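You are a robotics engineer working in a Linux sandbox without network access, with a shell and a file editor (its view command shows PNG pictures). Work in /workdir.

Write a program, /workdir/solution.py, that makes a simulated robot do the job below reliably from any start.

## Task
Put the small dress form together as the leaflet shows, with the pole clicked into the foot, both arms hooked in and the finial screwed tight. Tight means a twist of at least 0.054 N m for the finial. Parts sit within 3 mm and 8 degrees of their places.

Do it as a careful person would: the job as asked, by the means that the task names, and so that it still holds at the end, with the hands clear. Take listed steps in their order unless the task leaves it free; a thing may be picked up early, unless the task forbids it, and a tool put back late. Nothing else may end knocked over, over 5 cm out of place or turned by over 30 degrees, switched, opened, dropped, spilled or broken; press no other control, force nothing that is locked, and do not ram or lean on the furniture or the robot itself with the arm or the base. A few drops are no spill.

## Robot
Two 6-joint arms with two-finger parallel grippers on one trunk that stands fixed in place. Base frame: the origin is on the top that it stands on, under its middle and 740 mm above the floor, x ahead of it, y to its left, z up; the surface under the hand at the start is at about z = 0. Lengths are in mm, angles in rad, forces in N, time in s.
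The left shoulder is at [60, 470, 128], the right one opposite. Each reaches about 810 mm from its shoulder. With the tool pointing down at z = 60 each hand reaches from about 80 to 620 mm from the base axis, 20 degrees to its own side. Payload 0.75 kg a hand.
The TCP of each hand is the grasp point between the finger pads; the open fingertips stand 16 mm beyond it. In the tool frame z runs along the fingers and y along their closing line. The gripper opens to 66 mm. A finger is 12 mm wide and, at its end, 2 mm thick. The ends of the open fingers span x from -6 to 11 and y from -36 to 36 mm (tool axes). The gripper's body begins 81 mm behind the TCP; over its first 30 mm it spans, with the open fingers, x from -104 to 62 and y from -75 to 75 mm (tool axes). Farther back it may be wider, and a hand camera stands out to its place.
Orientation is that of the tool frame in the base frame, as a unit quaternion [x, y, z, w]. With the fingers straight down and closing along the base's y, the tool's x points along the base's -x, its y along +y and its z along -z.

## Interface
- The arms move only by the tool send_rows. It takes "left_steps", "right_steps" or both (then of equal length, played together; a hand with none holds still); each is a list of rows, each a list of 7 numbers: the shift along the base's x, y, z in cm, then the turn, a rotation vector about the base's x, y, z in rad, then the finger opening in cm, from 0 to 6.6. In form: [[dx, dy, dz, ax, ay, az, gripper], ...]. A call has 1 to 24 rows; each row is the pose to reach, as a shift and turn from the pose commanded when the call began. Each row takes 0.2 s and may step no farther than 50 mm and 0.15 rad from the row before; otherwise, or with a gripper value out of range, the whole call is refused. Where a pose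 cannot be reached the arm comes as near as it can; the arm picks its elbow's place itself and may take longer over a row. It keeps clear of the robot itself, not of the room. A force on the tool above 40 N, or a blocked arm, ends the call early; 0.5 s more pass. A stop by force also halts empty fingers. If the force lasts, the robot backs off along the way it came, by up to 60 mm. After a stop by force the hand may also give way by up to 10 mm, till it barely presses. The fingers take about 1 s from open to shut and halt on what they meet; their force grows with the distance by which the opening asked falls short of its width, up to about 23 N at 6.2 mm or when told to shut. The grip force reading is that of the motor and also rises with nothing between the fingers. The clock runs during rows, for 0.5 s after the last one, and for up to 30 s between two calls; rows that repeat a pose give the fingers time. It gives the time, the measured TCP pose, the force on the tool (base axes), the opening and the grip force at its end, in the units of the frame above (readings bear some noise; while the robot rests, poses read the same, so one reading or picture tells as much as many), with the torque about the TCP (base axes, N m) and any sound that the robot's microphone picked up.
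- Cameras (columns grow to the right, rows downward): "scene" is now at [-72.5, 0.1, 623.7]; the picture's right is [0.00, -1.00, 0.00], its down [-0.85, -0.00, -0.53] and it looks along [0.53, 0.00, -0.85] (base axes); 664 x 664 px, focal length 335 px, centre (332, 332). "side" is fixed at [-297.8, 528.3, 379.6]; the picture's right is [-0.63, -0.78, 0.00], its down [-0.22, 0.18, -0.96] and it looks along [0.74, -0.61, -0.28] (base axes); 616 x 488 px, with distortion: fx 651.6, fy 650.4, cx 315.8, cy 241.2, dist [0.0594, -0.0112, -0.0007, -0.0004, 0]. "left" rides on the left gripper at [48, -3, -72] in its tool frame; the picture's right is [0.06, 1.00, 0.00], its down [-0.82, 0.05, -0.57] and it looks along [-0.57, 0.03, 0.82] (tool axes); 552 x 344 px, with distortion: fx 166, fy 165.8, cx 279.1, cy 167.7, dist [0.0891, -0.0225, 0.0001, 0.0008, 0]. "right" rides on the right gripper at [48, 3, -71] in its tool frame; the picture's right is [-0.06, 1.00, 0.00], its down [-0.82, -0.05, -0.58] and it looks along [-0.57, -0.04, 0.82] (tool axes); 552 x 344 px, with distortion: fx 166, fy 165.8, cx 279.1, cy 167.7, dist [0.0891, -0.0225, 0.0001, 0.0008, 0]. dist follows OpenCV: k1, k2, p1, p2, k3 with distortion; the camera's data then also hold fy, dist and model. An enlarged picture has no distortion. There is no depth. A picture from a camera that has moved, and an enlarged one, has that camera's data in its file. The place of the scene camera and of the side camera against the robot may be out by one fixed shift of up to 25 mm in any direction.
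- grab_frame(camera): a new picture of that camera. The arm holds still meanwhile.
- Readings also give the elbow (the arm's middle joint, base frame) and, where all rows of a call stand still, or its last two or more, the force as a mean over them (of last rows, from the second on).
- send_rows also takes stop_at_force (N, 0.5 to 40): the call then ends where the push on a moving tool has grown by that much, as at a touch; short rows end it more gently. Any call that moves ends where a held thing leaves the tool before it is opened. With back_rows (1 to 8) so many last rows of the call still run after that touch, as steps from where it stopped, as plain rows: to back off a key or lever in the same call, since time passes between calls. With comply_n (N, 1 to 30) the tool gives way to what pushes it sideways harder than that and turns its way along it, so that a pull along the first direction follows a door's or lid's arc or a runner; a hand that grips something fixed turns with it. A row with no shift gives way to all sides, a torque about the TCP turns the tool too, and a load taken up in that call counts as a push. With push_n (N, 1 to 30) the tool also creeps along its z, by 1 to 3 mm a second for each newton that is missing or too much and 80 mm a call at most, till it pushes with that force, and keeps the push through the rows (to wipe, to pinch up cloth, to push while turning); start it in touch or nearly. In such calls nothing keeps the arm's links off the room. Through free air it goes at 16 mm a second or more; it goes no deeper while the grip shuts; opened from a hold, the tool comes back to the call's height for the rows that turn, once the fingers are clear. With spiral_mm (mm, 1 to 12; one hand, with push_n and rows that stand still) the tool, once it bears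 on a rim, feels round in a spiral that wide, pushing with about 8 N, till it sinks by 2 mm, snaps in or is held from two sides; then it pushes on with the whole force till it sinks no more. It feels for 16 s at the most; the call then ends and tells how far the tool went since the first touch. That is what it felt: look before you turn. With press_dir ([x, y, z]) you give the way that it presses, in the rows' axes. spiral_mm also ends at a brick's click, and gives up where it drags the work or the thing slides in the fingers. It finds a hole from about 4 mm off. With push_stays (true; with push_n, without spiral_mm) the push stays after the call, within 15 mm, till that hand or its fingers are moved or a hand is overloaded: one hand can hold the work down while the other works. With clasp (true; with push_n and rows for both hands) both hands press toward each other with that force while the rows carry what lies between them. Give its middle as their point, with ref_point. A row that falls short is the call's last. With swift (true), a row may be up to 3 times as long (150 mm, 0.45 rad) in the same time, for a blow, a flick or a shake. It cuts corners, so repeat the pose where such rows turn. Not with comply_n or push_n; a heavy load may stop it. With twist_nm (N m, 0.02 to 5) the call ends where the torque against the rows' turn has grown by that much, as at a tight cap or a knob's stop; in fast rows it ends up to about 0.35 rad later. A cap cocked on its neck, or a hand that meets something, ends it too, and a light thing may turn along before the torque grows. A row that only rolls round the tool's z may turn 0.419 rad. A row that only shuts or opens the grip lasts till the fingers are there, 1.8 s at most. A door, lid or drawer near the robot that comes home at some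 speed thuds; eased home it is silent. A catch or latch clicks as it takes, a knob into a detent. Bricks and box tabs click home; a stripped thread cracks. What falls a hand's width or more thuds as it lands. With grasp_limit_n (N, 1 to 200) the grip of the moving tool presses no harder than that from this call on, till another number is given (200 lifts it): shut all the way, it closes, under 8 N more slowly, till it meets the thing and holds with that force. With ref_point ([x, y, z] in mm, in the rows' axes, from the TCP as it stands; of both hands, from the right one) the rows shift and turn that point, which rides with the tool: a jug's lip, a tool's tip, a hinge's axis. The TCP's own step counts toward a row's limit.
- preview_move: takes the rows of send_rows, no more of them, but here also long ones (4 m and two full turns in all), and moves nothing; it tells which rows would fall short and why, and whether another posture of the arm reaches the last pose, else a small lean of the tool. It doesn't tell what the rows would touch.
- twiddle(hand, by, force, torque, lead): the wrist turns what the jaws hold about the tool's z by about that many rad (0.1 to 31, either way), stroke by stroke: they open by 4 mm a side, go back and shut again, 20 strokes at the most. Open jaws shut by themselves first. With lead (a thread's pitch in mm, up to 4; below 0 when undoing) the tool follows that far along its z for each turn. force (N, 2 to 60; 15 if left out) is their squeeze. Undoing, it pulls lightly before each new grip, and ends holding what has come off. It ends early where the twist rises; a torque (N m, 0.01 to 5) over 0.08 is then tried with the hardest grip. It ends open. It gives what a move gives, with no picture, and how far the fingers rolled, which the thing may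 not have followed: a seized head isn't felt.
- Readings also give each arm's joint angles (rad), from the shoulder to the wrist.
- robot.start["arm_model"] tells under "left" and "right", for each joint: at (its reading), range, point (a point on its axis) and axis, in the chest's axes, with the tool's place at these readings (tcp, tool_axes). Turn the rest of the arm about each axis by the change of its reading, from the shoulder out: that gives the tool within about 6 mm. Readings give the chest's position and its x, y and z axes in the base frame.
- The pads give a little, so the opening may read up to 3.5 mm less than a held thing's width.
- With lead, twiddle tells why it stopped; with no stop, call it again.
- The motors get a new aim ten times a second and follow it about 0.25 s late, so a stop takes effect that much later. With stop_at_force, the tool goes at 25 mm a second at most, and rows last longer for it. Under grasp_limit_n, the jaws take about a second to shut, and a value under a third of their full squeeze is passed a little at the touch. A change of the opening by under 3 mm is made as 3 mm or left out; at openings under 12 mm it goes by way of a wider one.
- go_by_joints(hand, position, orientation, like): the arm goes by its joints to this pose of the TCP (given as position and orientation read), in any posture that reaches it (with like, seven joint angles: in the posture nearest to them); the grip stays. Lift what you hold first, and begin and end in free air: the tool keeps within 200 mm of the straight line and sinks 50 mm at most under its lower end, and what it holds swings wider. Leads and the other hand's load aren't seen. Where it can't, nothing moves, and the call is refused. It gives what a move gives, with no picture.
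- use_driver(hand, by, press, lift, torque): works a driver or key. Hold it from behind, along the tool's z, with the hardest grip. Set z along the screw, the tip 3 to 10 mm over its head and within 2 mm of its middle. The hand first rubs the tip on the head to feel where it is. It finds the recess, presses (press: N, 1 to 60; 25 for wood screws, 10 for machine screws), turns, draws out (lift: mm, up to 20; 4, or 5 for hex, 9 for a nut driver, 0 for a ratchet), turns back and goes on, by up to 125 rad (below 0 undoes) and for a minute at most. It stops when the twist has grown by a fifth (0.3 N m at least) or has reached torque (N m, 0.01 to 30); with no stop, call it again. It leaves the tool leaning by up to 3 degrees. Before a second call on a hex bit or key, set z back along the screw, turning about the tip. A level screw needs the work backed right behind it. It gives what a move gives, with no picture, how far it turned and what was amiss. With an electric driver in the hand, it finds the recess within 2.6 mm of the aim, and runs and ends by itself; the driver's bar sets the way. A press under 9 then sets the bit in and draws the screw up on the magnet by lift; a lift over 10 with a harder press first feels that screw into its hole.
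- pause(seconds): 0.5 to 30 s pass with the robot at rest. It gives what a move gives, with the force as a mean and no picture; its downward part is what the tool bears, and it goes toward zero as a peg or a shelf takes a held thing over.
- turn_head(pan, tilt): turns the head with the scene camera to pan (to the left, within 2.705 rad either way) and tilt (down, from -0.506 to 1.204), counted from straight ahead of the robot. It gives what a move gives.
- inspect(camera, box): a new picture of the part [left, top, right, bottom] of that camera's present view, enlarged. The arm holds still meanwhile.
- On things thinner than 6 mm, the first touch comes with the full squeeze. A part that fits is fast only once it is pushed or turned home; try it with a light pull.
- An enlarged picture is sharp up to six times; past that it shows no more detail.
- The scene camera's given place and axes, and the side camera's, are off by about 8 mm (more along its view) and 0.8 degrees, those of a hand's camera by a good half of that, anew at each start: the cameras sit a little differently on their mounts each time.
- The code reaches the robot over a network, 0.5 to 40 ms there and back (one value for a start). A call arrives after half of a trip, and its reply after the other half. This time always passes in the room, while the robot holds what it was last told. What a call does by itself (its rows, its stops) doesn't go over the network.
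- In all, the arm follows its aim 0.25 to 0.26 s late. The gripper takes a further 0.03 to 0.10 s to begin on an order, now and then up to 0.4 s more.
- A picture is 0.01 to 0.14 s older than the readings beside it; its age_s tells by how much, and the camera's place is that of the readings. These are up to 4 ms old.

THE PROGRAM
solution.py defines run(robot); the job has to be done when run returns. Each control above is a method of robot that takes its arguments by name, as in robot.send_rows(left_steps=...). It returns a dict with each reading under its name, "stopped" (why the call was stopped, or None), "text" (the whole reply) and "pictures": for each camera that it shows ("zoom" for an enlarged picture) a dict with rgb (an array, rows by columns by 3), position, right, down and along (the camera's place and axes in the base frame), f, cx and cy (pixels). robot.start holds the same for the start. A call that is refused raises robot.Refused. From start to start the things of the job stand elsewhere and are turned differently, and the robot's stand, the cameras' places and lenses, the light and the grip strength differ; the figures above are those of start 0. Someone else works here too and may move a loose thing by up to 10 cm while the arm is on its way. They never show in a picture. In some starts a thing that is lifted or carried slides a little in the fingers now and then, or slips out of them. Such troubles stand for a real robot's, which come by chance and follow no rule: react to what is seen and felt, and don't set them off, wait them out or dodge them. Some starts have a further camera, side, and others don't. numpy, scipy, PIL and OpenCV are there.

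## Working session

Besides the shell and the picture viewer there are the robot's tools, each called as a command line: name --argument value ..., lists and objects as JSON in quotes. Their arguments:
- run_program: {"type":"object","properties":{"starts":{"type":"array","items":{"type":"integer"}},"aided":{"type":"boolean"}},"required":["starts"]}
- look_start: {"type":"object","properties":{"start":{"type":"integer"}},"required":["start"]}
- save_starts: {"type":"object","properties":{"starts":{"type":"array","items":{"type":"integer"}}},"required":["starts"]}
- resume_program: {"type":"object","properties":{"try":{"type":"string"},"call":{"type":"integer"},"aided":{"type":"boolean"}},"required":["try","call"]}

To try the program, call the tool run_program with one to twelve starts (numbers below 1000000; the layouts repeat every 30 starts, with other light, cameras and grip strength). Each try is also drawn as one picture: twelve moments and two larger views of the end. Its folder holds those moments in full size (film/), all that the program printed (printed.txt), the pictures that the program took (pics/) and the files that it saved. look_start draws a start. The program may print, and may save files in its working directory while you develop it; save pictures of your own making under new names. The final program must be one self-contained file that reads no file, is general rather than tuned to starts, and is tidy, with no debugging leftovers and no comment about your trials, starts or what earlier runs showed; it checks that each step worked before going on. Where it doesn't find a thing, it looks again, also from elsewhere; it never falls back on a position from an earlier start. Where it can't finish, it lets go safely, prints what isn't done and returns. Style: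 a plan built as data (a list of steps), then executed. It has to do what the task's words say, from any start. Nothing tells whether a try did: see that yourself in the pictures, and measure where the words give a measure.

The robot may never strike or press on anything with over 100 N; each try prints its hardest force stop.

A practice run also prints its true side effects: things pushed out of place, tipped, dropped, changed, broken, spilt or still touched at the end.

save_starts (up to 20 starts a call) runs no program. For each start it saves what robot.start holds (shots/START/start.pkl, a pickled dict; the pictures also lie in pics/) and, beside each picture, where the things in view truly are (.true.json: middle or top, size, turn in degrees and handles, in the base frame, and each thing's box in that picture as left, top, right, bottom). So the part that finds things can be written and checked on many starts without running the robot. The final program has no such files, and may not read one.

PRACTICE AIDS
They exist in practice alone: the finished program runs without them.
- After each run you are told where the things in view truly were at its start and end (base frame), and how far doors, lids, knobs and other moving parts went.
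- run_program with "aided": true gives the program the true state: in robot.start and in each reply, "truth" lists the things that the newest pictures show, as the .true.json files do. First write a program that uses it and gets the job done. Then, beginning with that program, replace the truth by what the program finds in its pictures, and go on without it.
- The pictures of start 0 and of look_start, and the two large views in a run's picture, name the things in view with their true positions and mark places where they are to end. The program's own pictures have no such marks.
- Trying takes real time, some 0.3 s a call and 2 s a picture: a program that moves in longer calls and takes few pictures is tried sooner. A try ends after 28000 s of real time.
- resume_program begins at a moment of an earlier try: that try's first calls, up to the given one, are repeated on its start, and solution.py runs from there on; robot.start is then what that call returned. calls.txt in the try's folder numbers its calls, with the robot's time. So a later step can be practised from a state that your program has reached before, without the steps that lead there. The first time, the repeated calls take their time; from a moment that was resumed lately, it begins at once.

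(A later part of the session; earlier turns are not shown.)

```bash
cd /workdir && cat src/d_shape.py src/e_parts.py
```

```text
# ---------------------------------------------------------------- shapes and their edges

REACHES = (4, 2.5, 1.5, 0.8, 0.5)


class Hull:
    """A convex body as half-spaces."""

    def __init__(self, corners):
        self.corners = np.asarray(corners, float)
        planes = ConvexHull(self.corners).equations
        self.planes = planes[np.unique(np.round(planes, 3), axis=0, return_index=True)[1]]
        self.low, self.high = self.corners.min(0), self.corners.max(0)

    def at(self, p):
        moved = copy.copy(self)
        normals = self.planes[:, :3] @ p[:3, :3].T
        moved.planes = np.c_[normals, self.planes[:, 3] - normals @ p[:3, 3]]
        moved.corners = apply(p, self.corners)
        moved.low, moved.high = moved.corners.min(0), moved.corners.max(0)
        return moved

    def skin(self, spacing):
        """Points on the surface: the corners, and others about so far apart."""
        first, second = np.triu_indices(len(self.corners), 1)
        share = np.linspace(0, 1, int(2 * norm(self.high - self.low) / spacing) + 2)[:, None, None]
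        points = (self.corners[first] * share + self.corners[second] * (1 - share)).reshape(-1, 3)
        depth = np.sort(points @ self.planes[:, :3].T + self.planes[:, 3], 1)[:, -3:]
        points = points[np.argsort(-np.sum(depth > -0.05, 1), kind="stable")[:np.sum(depth[:, 2] > -0.05)]]
        return np.unique(np.vstack([self.corners, points[np.unique(points // spacing, axis=0, return_index=True)[1]]]),
                         axis=0)

    def distance(self, points):
        """Never more than the true distance; below zero inside."""
        return (points @ self.planes[:, :3].T + self.planes[:, 3]).max(-1)

    def in_way(self, eye, points):
        """Whether the body may stand between the eye and any of the points."""
        middle, reach = (self.low + self.high) / 2 - eye, norm(self.high - self.low) / 2 + 1
        rays = unit(points - eye)
        return norm(middle - np.maximum(rays @ middle, 0)[:, None] * rays).min() < reach

    def hides(self, eye, points, grow):
        start = self.planes[:, :3] @ eye + self.planes[:, 3] - grow
        rate = (points - eye) @ self.planes[:, :3].T
        cross = -start / np.where(np.abs(rate) < 1e-9, 1e-9, rate)
        enter = np.where(rate < 0, cross, 0).max(1)
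        leave = np.where(rate >= 0, cross, 1).min(1)
        return np.maximum(enter, 0) < np.minimum(leave, 1)


def box(x, y, z):
    return Hull([(a, b, c) for a in x for b in y for c in z])


def ring(z, a, b, count, flats=(0, 0)):
    """Corners of an ellipse (of a rectangle, if four) that straight sides of these half lengths draw apart."""
    angles = (np.arange(count) + 0.5) * 2 * np.pi / count
    ways = np.c_[np.cos(angles), np.sin(angles)] * (np.sqrt(2) if count == 4 else 1)
    return np.c_[ways * (a, b) + np.sign(ways) * flats, np.full(count, z)]


def cylinder(centre, radius, low, high):
    return Hull(np.vstack([ring(z, radius * 1.04, radius * 1.04, 12) for z in (low, high)]) + [*centre[:2], 0])


def cuts(length):
    return max(1, int(round(length / 2.5)))


class Shape:
    """A rigid thing as convex hulls and as the edge pieces that a picture can show of it.

    Each piece has a point, a tangent, the normals of the two faces that meet there, the way to its
    darker side (or zeros), whether it shows also inside the outline, and a weight.
    """

    def __init__(self):
        self.pieces, self.hulls = np.zeros((0, 17)), []

    def edge(self, place, start, end, normals, dark=(0, 0, 0), sharp=True, weight=1.0):
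        count, turn = cuts(norm(end - start)), place[:3, :3]
        rest = np.r_[turn @ unit(end - start), turn @ normals[0], turn @ normals[1], turn @ dark, sharp, weight]
        points = apply(place, start + (np.arange(count)[:, None] + 0.5) / count * (end - start))
        self.pieces = np.vstack([self.pieces, np.c_[points, np.tile(rest, (count, 1))]])

    def loft(self, rings, count=48, place=np.eye(4), rims=(0.5, 1.0), flats=(0, 0)):
        """A body through rings (z, half length, half width); rims weighs its two edges (None: rounded)."""
        corners = np.array([ring(*r, count, flats) for r in rings])
        after = np.roll(corners, -1, 1)
        faces = unit(np.cross(after[1:] - corners[:-1], corners[1:] - after[:-1]))
        faces = np.concatenate([np.tile(-EZ, (1, count, 1)), faces, np.tile(EZ, (1, count, 1))])
        for k in range(len(rings)):
            rim = {0: rims[0], len(rings) - 1: rims[1]}.get(k)
            for i in range(count):
                if rim != 0:
                    self.edge(place, corners[k, i], after[k, i], (faces[k, i], faces[k + 1, i]),
                              sharp=rim is not None, weight=rim or 1.0)
                if k:
                    self.edge(place, corners[k - 1, i], corners[k, i], (faces[k, i - 1], faces[k, i]), sharp=False)
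        self.hulls.append(Hull(apply(place, np.vstack([ring(*r, min(count, 16), flats) for r in rings]))))
        return self

    def band(self, rings, low, high, count=48, place=np.eye(4)):
        """A dark band round a loft."""
        z, a, b = np.array(rings, float).T
        for level, dark in ((low, EZ), (high, -EZ)):
            here, above = (ring(h, np.interp(h, z, a), np.interp(h, z, b), count) for h in (level, level + 0.1))
            for i in range(count):
                normal = unit(np.cross(here[i] - here[i - 1], above[i] - here[i]))
                self.edge(place, here[i - 1], here[i], (normal, normal), dark)
        return self

    def seams(self, rings):
        """Dark lines up the two broad sides of a loft."""
        (low, _, wide), (high, _, narrow) = rings[0], rings[-1]
        for y in (1, -1):
            normal = unit(np.array([0, y * (high - low), wide - narrow]))
            for x in (0.5, -0.5):
                ends = np.array([(x, y * (wide + 0.2), low), (x, y * (narrow + 0.2), high)])
                self.edge(np.eye(4), *ends, (normal, normal), -2 * x * EX, weight=2.0)
        return self

    def hole(self, x, z, width, facing=1):
        corners = ring(z, width / 2, width / 2, 4)
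        for i in range(4):
            inward = -unit((corners[i - 1] + corners[i]) * (1, 1, 0))
            self.edge(pose((x, 0, 0)), corners[i - 1], corners[i], (facing * EZ,) * 2, inward, weight=2.0)
        return self

    def showing(self, eye):
        """Which pieces show from an eye given in the shape's own frame."""
        points = self.pieces[:, :3]
        first, second = (np.sum(self.pieces[:, k:k + 3] * (eye - points), 1) / norm(eye - points) for k in (6, 9))
        outline = (first > 0) != (second > 0)
        shows = np.where(self.pieces[:, 15] > 0, np.maximum(first, second) > 0.12, outline)
        if len(self.hulls) > 1:
            for hull in self.hulls:
                shows[shows] = ~hull.hides(eye, points[shows], -0.4)
        return shows


def seen_pieces(shape, place, view, blockers):
    """Indices, world points, tangents and dark sides of the pieces that a view can show."""
    eye = view.camera[:3, 3]
    index = np.nonzero(shape.showing(apply(inv(place), eye)))[0]
    points = apply(place, shape.pieces[index, :3])
    keep = view.sees(points, 4)
    for hull in blockers:
        if keep.any() and hull.distance(eye) > 6 and hull.in_way(eye, points[keep]):
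            keep[keep] = ~hull.hides(eye, points[keep], 0.7)
    pieces, turn = shape.pieces[index[keep]], place[:3, :3].T
    return index[keep], points[keep], pieces[:, 3:6] @ turn, pieces[:, 12:15] @ turn


def find_edges(view, points, tangents, dark, reach):
    """For each piece the picture's normal, the offset of the best edge along it, and its strength."""
    pixels, along, normals = view.frame(points, tangents)
    scale = view.f / view.depth(points)
    step = max(0.5, reach / 14)
    offsets = np.arange(-np.ceil(reach / step) - 3, np.ceil(reach / step) + 4) * step
    profile = strips(view.rgb, pixels, along, normals, offsets, np.clip(0.9 * scale, 1, 5))
    slope = gaussian_filter1d(profile, 1.6, axis=1, order=1, mode="nearest") / step
    level = gaussian_filter1d(profile.mean(2), 5, axis=1, mode="nearest") + 30
    side = np.sign(np.sum(view.slopes(points, normals) * dark, 1))[:, None]
    strength = norm(slope) / np.sqrt(3) * (side * slope.mean(2) <= 0)
    preference = np.exp(-(offsets / reach) ** 2) / level / np.sqrt(strength / level + 0.02)
    miss, height = peaks(strength, offsets, preference)
    return normals, miss, height * step * 2 / level.mean(1)


def outline_shift(view, things, blockers, ticks):
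    """The shift of the camera (x and y among ticks) that lays the edges of things on those in the picture."""
    seen = [seen_pieces(thing.shape, thing.place, view, blockers)[1:3] for thing in things]
    points, tangents = (np.vstack(column) for column in zip(*seen))
    level = cv2.GaussianBlur(view.log.mean(2), (0, 0), 1.2)
    slope = np.stack(np.gradient(level)[::-1], -1)

    def score(shift):
        pixels, _, normals = view.frame(points - shift, tangents)
        return np.minimum(np.abs(np.sum(sample(slope, pixels) * normals, 1)), 0.08).sum()

    return max((np.array([x, y, 0]) for x in ticks for y in ticks), key=score)


class Fit:
    """A fitted pose, the share of the expected edges that were there, their number, and the pose's spread.

    Shifts tells for each view by how much things seem moved in it.
    """

    def __init__(self, place, share, count, sigma, shifts):
        self.place, self.share, self.count, self.sigma, self.shifts = place, share, count, sigma, shifts


def fit_shapes(bodies, views, blockers=(), reaches=REACHES, slack=0.3):
    """Poses that lay the edges of bodies (shape, guess, sigma) on those in the views, within reaches (mm).

    Each camera may stand off its given place by about slack (mm).
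    """
    places, shifts, first_shift = [guess for _, guess, _ in bodies], np.zeros((len(views), 3)), 6 * len(bodies)
    sigma = np.r_[np.concatenate([body[2] for body in bodies]), np.repeat(slack * np.ones(len(views)), 3)]
    information = np.diag(sigma ** -2.0)
    for reach in reaches:
        rows, tried = [np.zeros((0, len(sigma)))], np.zeros(len(bodies))
        misses, noises, owners, marks = [[]], [[]], [[]], [[]]
        hulls = [[hull.at(place) for hull in body[0].hulls] for body, place in zip(bodies, places)]
        for b, (shape, _, _) in enumerate(bodies):
            hiding = [*blockers, *(hull for k, some in enumerate(hulls) if k != b for hull in some)]
            for k, view in enumerate(views):
                index, points, tangents, dark = seen_pieces(shape, shifted(places[b], shifts[k]), view, hiding)
                if len(index) < 3:
                    continue
                scale = view.f / view.depth(points)
                normals, miss, strength = find_edges(view, points, tangents, dark, max(1.5, reach * scale.mean()))
                good = strength > 0.012
                slopes = view.slopes(points[good], normals[good])
                row = np.zeros((good.sum(), len(sigma)))
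                row[:, 6 * b:6 * b + 6] = np.c_[slopes, np.cross(points[good] - places[b][:3, 3], slopes)]
                row[:, first_shift + 3 * k:first_shift + 3 * k + 3] = slopes
                noise = np.hypot(0.35, 0.12 * scale[good] * max(1, reach)) * np.sqrt(1 + 0.03 / strength[good])
                rows.append(row)
                misses.append(miss[good])
                noises.append(noise / np.sqrt(shape.pieces[index[good], 16]))
                owners.append(np.full(good.sum(), b))
                marks.append(np.minimum(strength[good] / 0.07, 1))
                tried[b] += len(index)
        rows, misses, noises, owners, marks = map(np.concatenate, (rows, misses, noises, owners, marks))
        offset = np.r_[np.concatenate([gap(place, body[1]) for body, place in zip(bodies, places)]), shifts.ravel()]
        step, gained = solve_step(rows, misses, noises, offset, information)
        places = [nudge(place, step[6 * b:6 * b + 6]) for b, place in enumerate(places)]
        shifts = shifts + step[first_shift:].reshape(-1, 3)
    counts = np.bincount(owners.astype(int), marks * (np.abs(misses - rows @ step) < 2 * noises), len(bodies))
    left = np.sqrt(np.diag(np.linalg.inv(gained + information)))
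    return [Fit(place, counts[b] / max(tried[b], 1), counts[b], left[6 * b:6 * b + 6], shifts)
            for b, place in enumerate(places)]
# ---------------------------------------------------------------- the parts of the kit

HOLE = 9.6
POLE_LENGTH, STUD_LENGTH, SOCKET_TOP = 228.0, 11.0, 45.0
ARM_HOLE, PEG_LENGTH, LIMB_OFFSET = 31.0, 16.0, 24.5
HOLDER = pose((105, 135, BOARD_TOP))
TINTS = {"cream": (0.5, -0.09, 0.05), "wood": (-0.4, 0.22, 0.22), "brass": (-0.25, 0.12, 0.61),
         "black": (-0.42, -0.11, -0.1), "board": (0, 0, 0)}
FLIPPED, ON_SIDE = pose(rotation=rot(EX * np.pi)), pose(rotation=rot(EX * np.pi / 2))
PADS = ((3.5, 4), (3.5, 9), (6, 13), (0.5, 13))


def grips_round(point, closing, width, cost, pads):
    """Grips that close along one line on a point, from all round it: tool pose, width, and how poor they are."""
    across = unit(np.cross(closing, EZ if abs(closing[2]) < 0.9 else EX))
    for angle in np.arange(0, 360, 5) * DEG:
        along = rot(closing * angle) @ np.cross(closing, across)
        for side in (closing, -closing):
            frame = pose(point, np.c_[np.cross(side, along), side, along])
            for rank, (x, z) in enumerate(pads):
                yield frame @ pose((-x, 0, -z)), width, cost + 0.4 * rank


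class Part:
    """A part of the kit: its shape, its colour, the turns that leave it alike, and where it is now."""

    def __init__(self, name, shape, tint, fold, contacts, rests=(np.eye(4), FLIPPED, ON_SIDE), usual=1, pads=PADS):
        self.name, self.shape, self.tint, self.fold = name, shape, tint, fold
        self.contacts, self.pads, self.rests, self.usual = contacts, pads, rests, usual
        self.skin = np.vstack([hull.skin(6) for hull in shape.hulls])
        self.middle = (self.skin.min(0) + self.skin.max(0)) / 2
        self.place, self.fitted, self.tried = None, False, []

    def hulls(self, place=None):
        return [hull.at(self.place if place is None else place) for hull in self.shape.hulls]

    def centre(self):
        return apply(self.place, self.middle)

    def touches(self, other, shift):
        """Whether the part, shifted so, comes within a few mm of another."""
        mine = shifted(self.place, shift)
        pairs = ((self.hulls(mine), apply(other.place, other.skin)), (other.hulls(), apply(mine, self.skin)))
        return any(hull.distance(points).min() < 5 for hulls, points in pairs for hull in hulls)

    def doubt(self, shift, standing=False):
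        """How far a fit may move the part: as one that stands, or as one that is held."""
        if standing:
            return spread([shift, shift, 0.1], [0.1, 0.1, 0.3 if self.name == "pole" else 1.5])
        return spread(shift, [1.2 * shift, 1.2 * shift, 0.4 if self.name == "pole" else 1.2 * shift])

    def turns(self):
        return [upright((0, 0, 0), 2 * np.pi * k / self.fold) for k in range(self.fold)]

    def grips(self):
        """Tool poses in the part's own frame, the widths there, and how poor each hold is."""
        return map(np.array, zip(*(grip for contact in self.contacts for grip in grips_round(*contact, self.pads))))


def round_rings(*profile):
    return [(z, radius, radius) for z, radius in profile]


def bearing(degrees):
    return rot(EZ * degrees * DEG) @ EX


def block(name, tint, rings, heights, band=None, holes=(), pads=PADS):
    """A part with a square hole that slides down the pole; its long axis is x."""
    shape = Shape().loft(rings).hole(0, rings[-1][0], HOLE).hole(0, 0, HOLE, -1)
    for x in holes:
        shape.hole(x, rings[-1][0], 6.6)
    if band:
        shape.band(rings, *band)
    z, a, b = np.array(rings, float).T
    if 0 < a.max() - b.max() < 3:
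        shape.seams(rings)
    ways = (90,) if a.max() > 30 else (90, 0) if a.max() > b.max() else range(0, 180, 30)
    contacts = [(EZ * h, bearing(way), 2 * (a if way == 0 else b).max(), 0.3 * rank)
                for rank, h in enumerate(heights) for way in ways]
    part = Part(name, shape, tint, 2 if a.max() > b.max() else 4, contacts, pads=pads)
    part.height = z[-1]
    return part


def foot():
    disc = [(0, 65, 65), (8.8, 66, 66), (11, 65, 65), (12, 40, 40)]
    shape = Shape().loft(disc, 96, rims=(0.5, 0)).loft([(12, 14, 14), (SOCKET_TOP, 14, 14)], 4, rims=(0, 1))
    return Part("foot", shape.hole(0, SOCKET_TOP, HOLE), "black", 4, [], rests=(np.eye(4),))


def pole():
    top = POLE_LENGTH - STUD_LENGTH
    shape = Shape().loft([(0, 4.5, 4.5), (top - 1.6, 4.5, 4.5), (top, 3.2, 3.2)], 4)
    shape.loft([(top, 2.8, 2.8), (POLE_LENGTH - 1.6, 2.8, 2.8), (POLE_LENGTH, 1.9, 1.9)], 12, rims=(0, 0.5))
    contacts = [(EZ * h, way, 9.0, (h - 65) / 30) for h in (65, 100, 130, 165, 195) for way in (EX, EY)]
    return Part("pole", shape, None, 4, contacts, rests=(ON_SIDE,), pads=PADS[:3])


def padded_arm():
    """Its origin is where the peg leaves the bracket; the limb hangs down at -x."""
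    limb = round_rings((-103, 4), (-98.6, 6.9), (-29, 9.3), (2.6, 9.55), (7.5, 5.3))
    bracket = round_rings((0, 0.3), (1, 2.5), (3.5, 3.5), (4.1, 3.5), (6.6, 2.5), (7.6, 0.3))
    beside = pose(-EX * LIMB_OFFSET)
    shape = Shape().loft(limb, 24, beside, rims=(0.5, None)).band(limb, -90, -86, 24, beside)
    shape.loft(bracket, 16, pose(-10.4 * EX), rims=(None, None), flats=(15.9, 6.1))
    shape.loft(round_rings((-PEG_LENGTH, 1.8), (1 - PEG_LENGTH, 3), (0, 3)), 4, rims=(None, 0))
    contacts = [(np.array([-LIMB_OFFSET, 0, z]), bearing(way), width, cost + 0.3 * (way % 90 > 0))
                for z, width, cost in ((-8, 19, 0), (-35, 18, 0), (-60, 16, 0.3), (-82, 15, 0.6))
                for way in (0, 20, 90, 160)]
    contacts.append((np.array([-12.0, 0, 3.5]), EX, 43.0, 0.5))
    return Part("padded arm", shape, "cream", 1, contacts, rests=(ON_SIDE, inv(ON_SIDE)), usual=2,
                pads=(*PADS[:2], (3.5, 12)))


def finial():
    rings = round_rings((0, 10.5), (4.5, 13), (14, 13.5), (21, 9.6), (25, 4))
    contacts = [(EZ * 12, bearing(way), 27.0, 0) for way in range(0, 180, 30)]
    return Part("finial", Shape().loft(rings, 32, rims=(0.5, None)), "wood", 12, contacts, pads=PADS[1:])


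def kit():
    return {
        "foot": foot(), "pole": pole(), "first arm": padded_arm(), "second arm": padded_arm(), "finial": finial(),
        "stem": block("wooden stem", "wood", [(0, 13, 13), (12, 16, 16), (30, 12, 12)], (13, 16)),
        "hip": block("hip block", "cream", [(0, 41, 28), (20, 42, 29), (38, 39, 27)], (20, 24), (18.6, 20.9)),
        "waist": block("waist block", "cream", [(0, 39, 27), (27, 31, 22)], (15, 18), (22.5, 24.8)),
        "chest": block("chest block", "cream", [(0, 31, 22), (34, 40, 28)], (24, 27), (26, 28.5)),
        "shoulder": block("shoulder block", "cream", [(0, 40, 28), (16, 44, 23), (27, 43, 16)], (15, 18),
                          holes=(ARM_HOLE, -ARM_HOLE)),
        "neck": block("neck block", "cream", [(0, 16.5, 15.7), (22, 12, 12)], (12, 15)),
        "plate": block("neck plate", "brass", [(0, 13.5, 13.5), (9, 13.5, 13.5)], (6.5, 7.5), pads=PADS[2:]),
    }
```

```bash
cd /workdir && cat src/f_arm.py src/g_space.py src/h_rig.py
```

```text
# ---------------------------------------------------------------- arm kinematics

JOINTS = [0, 1, 3, 4, 5, 6]
OPEN = 66.0
DRAG = np.array([3, 14, 7.5, 4.5, 4.5, 3.5]) * 1e-3
DROOP = np.array([[0, 0, 0], [2.4, 4.2, 1.9], [2.0, 2.1, 0], [8.5, 0, 0], [3.0, 0, 0], [0, 0, 0]]) * 1e-3
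ERROR_SPREAD = np.r_[np.array([2, 1.5, 1.5, 5, 4, 5]) * DEG, spread([40, 40, 2], [0.1, 0.1, 2]), spread(4, 0.5)]


def about(axis, angles):
    """Rotation matrices about y (1) or z (2) for an array of angles."""
    out = np.zeros(np.shape(angles) + (3, 3))
    i, j = (axis + 1) % 3, (axis + 2) % 3
    out[..., axis, axis] = 1
    out[..., i, i] = out[..., j, j] = np.cos(angles)
    out[..., j, i], out[..., i, j] = np.sin(angles), -np.sin(angles)
    return out


def read_camera(picture):
    u, _, vt = np.linalg.svd(np.array([picture["right"], picture["down"], picture["along"]], float).T)
    return pose(picture["position"], u @ vt)


class Arm:
    """One arm: its chain as the motors read it, and the errors that lie between that and the world.

    The errors are six joint offsets, the place of the base in the world and the seat of the hand camera.
    """

    def __init__(self, side, start):
        self.side, self.sign = side, 1 if side == "left" else -1
        model = start["arm_model"][side]
        self.signs = np.array([-self.sign, 1, 1, -self.sign, 1, -self.sign])
        points, at = np.array(model["point"])[JOINTS], np.array(model["at"])[JOINTS]
        self.limits = np.sort(np.array(model["range"])[JOINTS] * self.signs[:, None], axis=1)
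        self.shoulder = points[1] + start["chest position"]
        upper = points[2] - points[1]
        self.lengths = norm(np.array([upper, points[4] - points[2], model["tcp"] - points[4]]))
        outward = about(2, at[0] * self.signs[0]) @ EX
        self.crank = np.arctan2(upper @ outward, upper[2]) - at[1]
        self.errors, self.first_base, self.sightings = np.zeros(18), np.eye(4), []
        self.joints, self.load, self.held = at * self.signs, None, None
        self.update(start)
        self.seat = inv(self.read) @ read_camera(start["pictures"][side])
        self.aim, self.sag = self.read, np.zeros(6)
        self.grip = min(self.opening, OPEN)

    def update(self, reply):
        turn = Rotation.from_quat(reply[self.side + "_orientation"]).as_matrix()
        self.read = pose(reply[self.side + "_position"], turn)
        counts = np.array(reply[self.side + "_joint angles"])[JOINTS] * self.signs
        weights = np.array([30, 30, 30, 1200, 1200, 1200])
        rows = np.vstack([weights[:, None] * self.jacobian(counts), 1200 * np.eye(6)])
        misses = np.r_[weights * gap(self.read, self.chain(counts)[0]), np.zeros(6)]
        self.joints = counts + np.linalg.lstsq(rows, misses, rcond=None)[0]
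        self.opening = reply[self.side + "_gripper_width"]
        self.twist = reply[self.side + "_torque"][2]
        self.force = np.array(reply[self.side + "_contact_force"])  # DEV
        if self.load:
            self.load.place = self.tool() @ self.held

    def chain(self, u):
        """Tool pose, wrist and elbow in the base frame for joint angles (one set or many)."""
        u = np.asarray(u, float)
        waist = about(2, u[..., 0])
        elbow = self.shoulder + self.lengths[0] * (waist @ about(1, u[..., 1] + self.crank))[..., 2]
        forearm = waist @ about(1, u[..., 1] + u[..., 2])
        wrist = elbow + self.lengths[1] * forearm[..., 2]
        tool = np.zeros(u.shape[:-1] + (4, 4))
        tool[..., :3, :3] = forearm @ about(2, u[..., 3]) @ about(1, u[..., 4]) @ about(2, u[..., 5])
        tool[..., :3, 3], tool[..., 3, 3] = wrist + self.lengths[2] * tool[..., :3, 2], 1
        return tool, wrist, elbow

    def jacobian(self, u):
        tools = self.chain(u + 1e-5 * np.eye(7, 6))[0]
        return np.array([gap(tool, tools[6]) for tool in tools[:6]]).T / 1e-5

    def unchain(self, tool):
        """Joint angles with the elbow up and the wrist bent forward; a pose out of reach is cut short."""
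        upper, fore, hand = self.lengths
        x, y, z = np.moveaxis(tool[..., :3, 3] - hand * tool[..., :3, 2] - self.shoulder, -1, 0)
        bend = np.arccos(np.clip((x * x + y * y + z * z - upper ** 2 - fore ** 2) / (2 * upper * fore), -1, 1))
        lift = np.arctan2(np.hypot(x, y), z) - np.arctan2(fore * np.sin(bend), upper + fore * np.cos(bend))
        waist = np.arctan2(y, x)
        w = np.swapaxes(about(2, waist) @ about(1, lift + bend), -1, -2) @ tool[..., :3, :3]
        return np.stack([waist, lift - self.crank, bend + self.crank, np.arctan2(w[..., 1, 2], w[..., 0, 2]),
                         np.arccos(np.clip(w[..., 2, 2], -1, 1)), np.arctan2(w[..., 2, 1], -w[..., 2, 0])], -1)

    def nearest(self, tool, like):
        u = self.unchain(tool)
        if like[4] < 0:
            u[3:] = u[3] + np.pi, -u[4], u[5] + np.pi
        return like + wrap(u - like)

    def droop(self, u):
        """What has to be added to each joint's aim to make up for the weight of hand, wrist and elbow."""
        tool, wrist, elbow = self.chain(u + 1e-3 * np.eye(7, 6))
        heights = np.c_[tool[:, 2, 2], wrist[:, 2] / 100, elbow[:, 2] / 100]
        return np.sum(DROOP * (heights[:6] - heights[6]), 1) / 1e-3

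    def base(self, errors=None):
        return nudge(self.first_base, (self.errors if errors is None else errors)[6:12])

    def world(self, u):
        """True tool pose, wrist and elbow in the world for joint readings."""
        base = self.base()
        tool, wrist, elbow = self.chain(u + self.errors[:6])
        return base @ tool, apply(base, wrist), apply(base, elbow)

    def tool(self):
        return self.world(self.joints)[0]

    def readings_for(self, tool):
        """The joint readings at which the tool truly has this world pose (one or many)."""
        u = self.unchain(inv(self.base()) @ tool) - self.errors[:6]
        u[..., 3:] = wrap(u[..., 3:])
        return u

    def freedom(self, u):
        """How far (rad) joint readings lie from limits, full stretch and a straight wrist."""
        u = np.asarray(u)
        limits = np.minimum(u - self.limits[:, 0], self.limits[:, 1] - u).min(-1)
        return np.minimum(limits, np.minimum(u[..., 2] - self.crank - 0.25, u[..., 4] - 0.2))

    def mount(self, errors=None):
        return nudge(self.seat, (self.errors if errors is None else errors)[12:])

    def camera(self, u, errors=None):
        errors = self.errors if errors is None else errors
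        return self.base(errors) @ self.chain(u + errors[:6])[0] @ self.mount(errors)

    def learn(self, u, camera, information):
        """Takes in where the hand camera truly was at these joint readings, and fits the errors anew."""
        covariance = np.linalg.inv(information + np.diag(spread(50, 20) ** -2)) + np.diag(spread(0.5, 0.1) ** 2)
        self.sightings.append((u, camera, np.linalg.cholesky(np.linalg.inv(covariance)).T))

        def misses(errors):
            return np.array([whiten @ gap(seen, self.camera(at, errors)) for at, seen, whiten in self.sightings])

        for round_ in range(4):
            now = misses(self.errors)
            weights = 1 / np.sqrt(1 + (norm(now) / 5) ** 2) if round_ else np.ones(len(now))
            rows = [((now - misses(self.errors + 1e-4 * step)) * weights[:, None]).ravel() / 1e-4
                    for step in np.diag(ERROR_SPREAD)]
            rows = np.array(rows).T
            self.certainty = rows.T @ rows + np.eye(18)
            pull = rows.T @ (now * weights[:, None]).ravel() - self.errors / ERROR_SPREAD
            self.errors = self.errors + ERROR_SPREAD * np.linalg.solve(self.certainty, pull)
        return norm(misses(self.errors))

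    def doubt(self, u, part="camera"):
        """Standard deviations of the camera's or the tool's world pose at these joint readings."""
        def place(errors):
            camera = self.camera(u, errors)
            return camera if part == "camera" else camera @ inv(self.mount(errors))

        rows = np.array([gap(place(self.errors + 1e-3 * step), place(self.errors)) / 1e-3
                         for step in np.diag(ERROR_SPREAD)])
        certainty = self.certainty if self.sightings else np.eye(18)
        return np.sqrt(np.diag(rows.T @ np.linalg.solve(certainty, rows)))
# ---------------------------------------------------------------- room for the arms

def finger_hull(side):
    levels = ((17, -2.5, 9, 2.5), (-52, -14, 32, 24), (-80, -12, 28, 24))
    return Hull([(x, side * y, z) for z, back, front, thick in levels for x in (back, front) for y in (0, thick)])


FINGERS = [finger_hull(1), finger_hull(-1)]
PALM = [box((-33, 25), (-76, 76), (-105, -68)), box((25, 62), (-14, 14), (-95, -64)),
        box((-104, -33), (-22, 22), (-135, -93)), box((-35, 35), (-36, 36), (-215, -105))]
PALM_SKIN = np.vstack([hull.skin(14) for hull in PALM])
FINGER_SKINS = [hull.skin(5) for hull in FINGERS]
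FINGER_SKINS = [skin[(skin[:, 2] > -20) | (np.arange(len(skin)) % 4 == 0)] for skin in FINGER_SKINS]
LINK_RADIUS = 42.0


def hand_hulls(tool, opening):
    jaws = [hull.at(tool @ pose(EY * side * opening / 2)) for hull, side in zip(FINGERS, (1, -1))]
    return jaws + [hull.at(tool) for hull in PALM]


def hand_skin(opening):
    return np.vstack([skin + EY * side * opening / 2 for skin, side in zip(FINGER_SKINS, (1, -1))] + [PALM_SKIN])


def link_points(arm, joints):
    """Points along the upper arm and the forearm."""
    _, wrist, elbow = arm.world(joints)
    shoulder = apply(arm.base(), arm.shoulder)
    share = np.linspace(0, 1, 8)[:, None]
    return np.concatenate([elbow[..., None, :] + share[:4] * (shoulder - elbow)[..., None, :],
                           elbow[..., None, :] + share * (wrist - elbow)[..., None, :]], -2)


def arm_hulls(arm, joints, opening):
    tool, wrist, elbow = arm.world(joints)
    ends = ((apply(arm.base(), arm.shoulder), elbow), (elbow, wrist))
    cube = box(*[(-0.8 * LINK_RADIUS, 0.8 * LINK_RADIUS)] * 3).corners
    return hand_hulls(tool, opening) + [Hull(np.vstack([a + cube, b + cube])) for a, b in ends]


class Space:
    """What one arm, with its fingers so far apart and a load (points in tool axes), has to keep clear of."""

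    def __init__(self, arm, hulls, opening, load=None, floor=True):
        self.arm, self.hulls, self.floor = arm, hulls, floor
        self.skin = hand_skin(opening) if load is None else np.vstack([hand_skin(opening), load])
        self.padding = np.clip(-0.05 * self.skin[:, 2], 0, 5)

    def room(self, points, radii, enough):
        """Distance to the nearest obstacle for each set of balls, up to enough."""
        least, reach = np.full(len(points), float(enough)), enough + radii.max()
        if self.floor:
            least = np.minimum(least, (points[..., 2] - radii - BOARD_TOP * over_board(points, 3)).min(1))
        low, high = points.min(1) - reach, points.max(1) + reach
        for hull in self.hulls:
            sets = np.nonzero(np.all((low < hull.high) & (high > hull.low), 1))[0]
            if len(sets):
                near = np.all((points[sets] > hull.low - reach) & (points[sets] < hull.high + reach), 2)
                which, ball = np.nonzero(near)
                np.minimum.at(least, sets[which], hull.distance(points[sets][near]) - radii[ball])
        return least

    def hand_room(self, tools, enough=30):
        tools = np.reshape(tools, (-1, 4, 4))
        return self.room(self.skin @ tools[:, :3, :3].transpose(0, 2, 1) + tools[:, None, :3, 3], self.padding, enough)

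    def clearance(self, joints, enough=30):
        joints = np.reshape(joints, (-1, 6))
        points = link_points(self.arm, joints)
        links = self.room(points, np.full(points.shape[1], LINK_RADIUS), enough)
        return np.minimum(self.hand_room(self.arm.world(joints)[0], enough), links)

    def route(self, start, goal, margin):
        """Corners of a path in joint angles that keeps the margin, or as much of it as its ends have."""
        ends = self.clearance([start, goal], margin)
        random = np.random.default_rng(1)

        def free(a, b):
            path = between(a, b, 0.025)
            away = np.stack([travel(path, start), travel(path, goal)], 1)
            needed = np.minimum(margin, (ends - 1 + 25 * away).min(1))
            return all(np.all(self.clearance(path[k::6], margin) >= needed[k::6]) for k in (3, 0, 5, 2, 4, 1)
                       if k < len(path))

        trees, trail = [[(start, None)], [(goal, None)]], [start, goal] if free(start, goal) else None
        for attempt in range(400):
            if trail:
                break
            grown, other = trees[attempt % 2], trees[1 - attempt % 2]
            target = start + random.uniform(-0.2, 1.2) * (goal - start) + random.normal(0, 0.15 + attempt / 300, 6)
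            target[1] -= random.uniform(0, 0.4)
            node = min(grown, key=lambda n: travel(n[0], target))
            target = node[0] + (target - node[0]) * min(1, random.uniform(0.1, 0.8) / travel(node[0], target))
            if self.arm.freedom(target) < 0.03 or not free(node[0], target):
                continue
            grown.append((target, node))
            for node in sorted(other, key=lambda n: travel(n[0], target))[:2] + other[:1]:
                if not trail and free(target, node[0]):
                    trail = (branch(grown[-1])[::-1] + branch(node))[::1 if attempt % 2 == 0 else -1]
        if not trail:
            raise Trouble(f"no clear way for the {self.arm.side} arm")
        corners = [0]
        while corners[-1] < len(trail) - 1:
            at = corners[-1]
            corners.append(next(k for k in range(len(trail) - 1, at, -1) if k == at + 1 or free(trail[at], trail[k])))
        return [trail[k] for k in corners]


def branch(node):
    return [node[0]] + (branch(node[1]) if node[1] else [])


def travel(a, b):
    """Distance between joint angles, the joints weighed by how far they move the hand."""
    return norm((np.asarray(a) - b) * (1, 1, 0.8, 0.4, 0.45, 0.25))


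def between(a, b, step):
    return np.linspace(a, b, int(np.ceil(travel(a, b) / step)) + 2)


def straight(start, end, step=6.0, turn=0.03):
    """Poses on the straight way from one pose to another, without the first."""
    whole = gap(end, start)
    count = int(max(1, np.ceil(norm(whole[:3]) / step), np.ceil(norm(whole[3:]) / turn)))
    return [nudge(start, whole * k / count) for k in range(1, count + 1)]
# ---------------------------------------------------------------- moving and looking

HAND_ZOOM = (0.25, 0.0, 0.75, 0.5)


class Rig:
    """The robot: moves that make up for the play of the joints, and pictures placed in the world."""

    def __init__(self, robot):
        self.robot = robot
        self.arms = [Arm(side, robot.start) for side in ("left", "right")]
        self.plain = {name: robot.start["pictures"][name] for name in ("scene", "left", "right")}
        self.scene_camera, self.heard = None, ""

    def other(self, arm):
        return self.arms[1 - self.arms.index(arm)]

    def note(self, reply):
        for arm in self.arms:
            arm.update(reply)
        self.heard += str(reply.get("heard") or "")
        if reply.get("heard"): log("HEARD", reply["heard"])  # DEV

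    def send(self, arm, aims, **options):
        """Plays tool poses (as the motors read them), one a row; tells why the robot stopped, if it did."""
        aims = [step for before, aim in zip([arm.aim] + aims, aims) for step in straight(before, aim, 45, 0.1)]
        for first in range(0, len(aims), 24):
            batch = aims[first:first + 24]
            rows = [[*(gap(aim, arm.aim) / (10, 10, 10, 1, 1, 1)).tolist(), float(arm.grip) / 10] for aim in batch]
            reply = self.robot.send_rows(**{arm.side + "_steps": rows}, **options)
            self.note(reply)
            arm.aim = batch[-1]
            if reply["stopped"]:
                log("STOPPED", arm.side, reply["stopped"], arm.force, reply.get("heard"))  # DEV
                self.anchor(arm)
                return reply["stopped"]
        return None

    def drive(self, arm, path, learn=True, **options):
        """Follows joint readings, each joint led by the drag of its friction in the way that it goes."""
        aims, trailing = [], arm.joints
        for joints in path:
            trailing = np.clip(trailing, joints - 0.002, joints + 0.002)
            way = (joints - trailing) / 0.002
            aims.append(arm.chain(joints + arm.droop(joints) + arm.sag + way * DRAG)[0])
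        stopped = self.send(arm, aims, **options)
        if learn and not stopped:
            arm.sag = np.clip(arm.sag + 0.4 * (np.abs(way) > 0.7) * (path[-1] - arm.joints), -0.015, 0.015)
        return stopped

    def follow(self, arm, corners, step=0.06):
        path = np.vstack([between(a, b, step)[1:] for a, b in zip(corners, corners[1:])])
        arm.sag = arm.sag * np.exp(-travel(corners[0], corners[-1]))
        ease = [path[-1] + share * (np.vstack([corners[0], path])[-2] - path[-1]) for share in (0.4, 0.1)]
        stopped = self.drive(arm, [*path[:-1], *ease, path[-1]])
        if stopped:
            raise Trouble(f"the {arm.side} arm was stopped on its way: {stopped}")

    def glide(self, arm, tool, step=6.0, **options):
        """Takes the tool straight to a world pose, so many mm a row."""
        return self.drive(arm, [arm.readings_for(p) for p in straight(arm.tool(), tool, step)], **options)

    def settle(self, arm, tool, within=0.7, tries=5, point=(0, 0, 0), heed=(1, 1, 1)):
        """Works the tool to a nearby world pose; gives the mm that a point of it is still off, weighed by heed."""
        for attempt in range(tries + 1):
            miss = norm((apply(tool, point) - apply(arm.tool(), point)) * heed)
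            if attempt == tries or (miss < within and norm(gap(tool, arm.tool())[3:]) < within * DEG):
                return miss
            self.drive(arm, [arm.readings_for(tool)])

    def anchor(self, arm):
        """Makes the present pose the commanded one, from which rows count."""
        aim = arm.chain(arm.joints + arm.droop(arm.joints))[0]
        turn = Rotation.from_matrix(aim[:3, :3]).as_quat()
        try:
            self.note(self.robot.go_by_joints(hand=arm.side, position=aim[:3, 3].tolist(), orientation=turn.tolist()))
        except self.robot.Refused:
            log("anchor refused")  # DEV
            aim = arm.read
        arm.aim, arm.sag = aim, np.zeros(6)

    def press(self, arm, force, **options):
        """Pushes straight down with a force, giving way to the sides; anchor has to follow."""
        rows = [[0.0] * 6 + [float(arm.grip) / 10]] * 12
        reply = self.robot.send_rows(**{arm.side + "_steps": rows}, push_n=force, press_dir=[0, 0, -1], **options)
        self.note(reply)
        log("press", force, options, reply["stopped"], reply.get("heard"), arm.force, arm.tool()[:3, 3])  # DEV
        return reply["stopped"]

    def jaws(self, arm, opening, **options):
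        arm.grip = float(np.clip(opening, 0, OPEN))
        self.send(arm, [arm.aim] * 2, **options)
        return arm.opening

    def picture(self, camera, part=None):
        """A new picture; part is the box to enlarge, in shares of the width and height."""
        if part is None:
            self.plain[camera] = self.robot.grab_frame(camera=camera)["pictures"][camera]
            return self.plain[camera]
        height, width = self.plain[camera]["rgb"].shape[:2]
        corners = np.multiply(part, (width, height, width, height))
        return self.robot.inspect(camera=camera, box=corners.tolist())["pictures"]["zoom"]

    def part_round(self, name, camera, points, least):
        """The box of a camera's picture that holds the points and is no smaller than least."""
        plain = self.plain[name]
        local = apply(inv(camera), points)
        pixels = plain["f"] * local[:, :2] / np.maximum(local[:, 2:], 20) + (plain["cx"], plain["cy"])
        shares = np.clip(pixels / plain["rgb"].shape[1::-1], 0, 1)
        half = max(least, np.ptp(shares, axis=0).max()) / 2
        middle = np.clip((shares.min(0) + shares.max(0)) / 2, half, 1 - half)
        return np.r_[middle - half, middle + half]

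    def scene_view(self, points=None):
        part = None if points is None else self.part_round("scene", self.scene_camera, points, 1 / 6)
        return View(self.picture("scene", part), self.scene_camera)

    def hand_view(self, arm, points=None):
        camera = arm.camera(arm.joints)
        part = HAND_ZOOM if points is None else self.part_round(arm.side, camera, points, 0.3)
        return View(self.picture(arm.side, part), camera)

    def place_scene_camera(self):
        """Finds the scene camera's pose over the board, and from it roughly where the robot stands."""
        given = read_camera(self.picture("scene"))
        whole = View(self.plain["scene"], given)
        self.scene_camera = shifted(given, board_shift(whole, np.arange(-500, 201, 10.0)))
        views = [self.scene_view(np.array([(x, y + side, BOARD_TOP) for x in (-170, 150) for y in (-150, 150)]))
                 for side in (-190, 190)]
        views.append(self.scene_view(np.array([(x, y, BOARD_TOP) for x in (-170, 150) for y in (-300, 300)])))
        found = []
        for view in views:
            view.camera = self.scene_camera
            whole.camera = seek_grid(view, line_image(view)[0], 3 * DEG)
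            if whole.camera is not None:
                guess = shifted(whole.camera, board_shift(whole, GRID_STEP * np.arange(-1, 2)))
                found.append(track_grid(views, guess, spread(10, 1)))
        if not found or max(f[2] for f in found) < 200:
            raise Trouble("the grid of the board is not to be seen")
        self.scene_camera = max(found, key=lambda f: f[2])[0]
        if not any(arm.sightings for arm in self.arms):
            for arm in self.arms:
                arm.first_base = pose((self.scene_camera - given)[:3, 3] * (1, 1, 0))

    def sight_grid(self, arm, landmarks, view=None):
        """Finds the hand camera's pose from the grid and lets the arm learn its errors from it."""
        view = view or self.hand_view(arm)
        joints, expected = arm.joints, arm.camera(arm.joints)
        doubt = arm.doubt(joints) + spread(0.7, 0.15)
        guess, views = expected, [view]
        if doubt[:3].max() > 2.5 or doubt[3:].max() > 0.6 * DEG:
            guess = seek_grid(view, line_image(view)[0], min(3 * doubt[3:].max(), 10 * DEG) + DEG)
            if guess is None:
                return False
            views.append(View(self.picture(arm.side), guess))
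            hand = hand_hulls(guess @ inv(arm.mount()), arm.opening)
            reach = np.ceil(3 * doubt[:2].max() / 10)
            guess = shifted(guess, outline_shift(views[1], landmarks, hand, 10 * np.arange(-min(reach, 7), min(reach, 7) + 1)))
        camera, information, count, share = track_grid(views, guess, 2 * doubt, (6, 4, 3, 2, 1.5))
        believed = count > 60 and share > 0.5 and np.all(np.abs(gap(camera, expected)) < 4.5 * doubt)
        if believed:
            arm.learn(joints, camera, information)
        view.camera = arm.camera(joints)
        return believed
```

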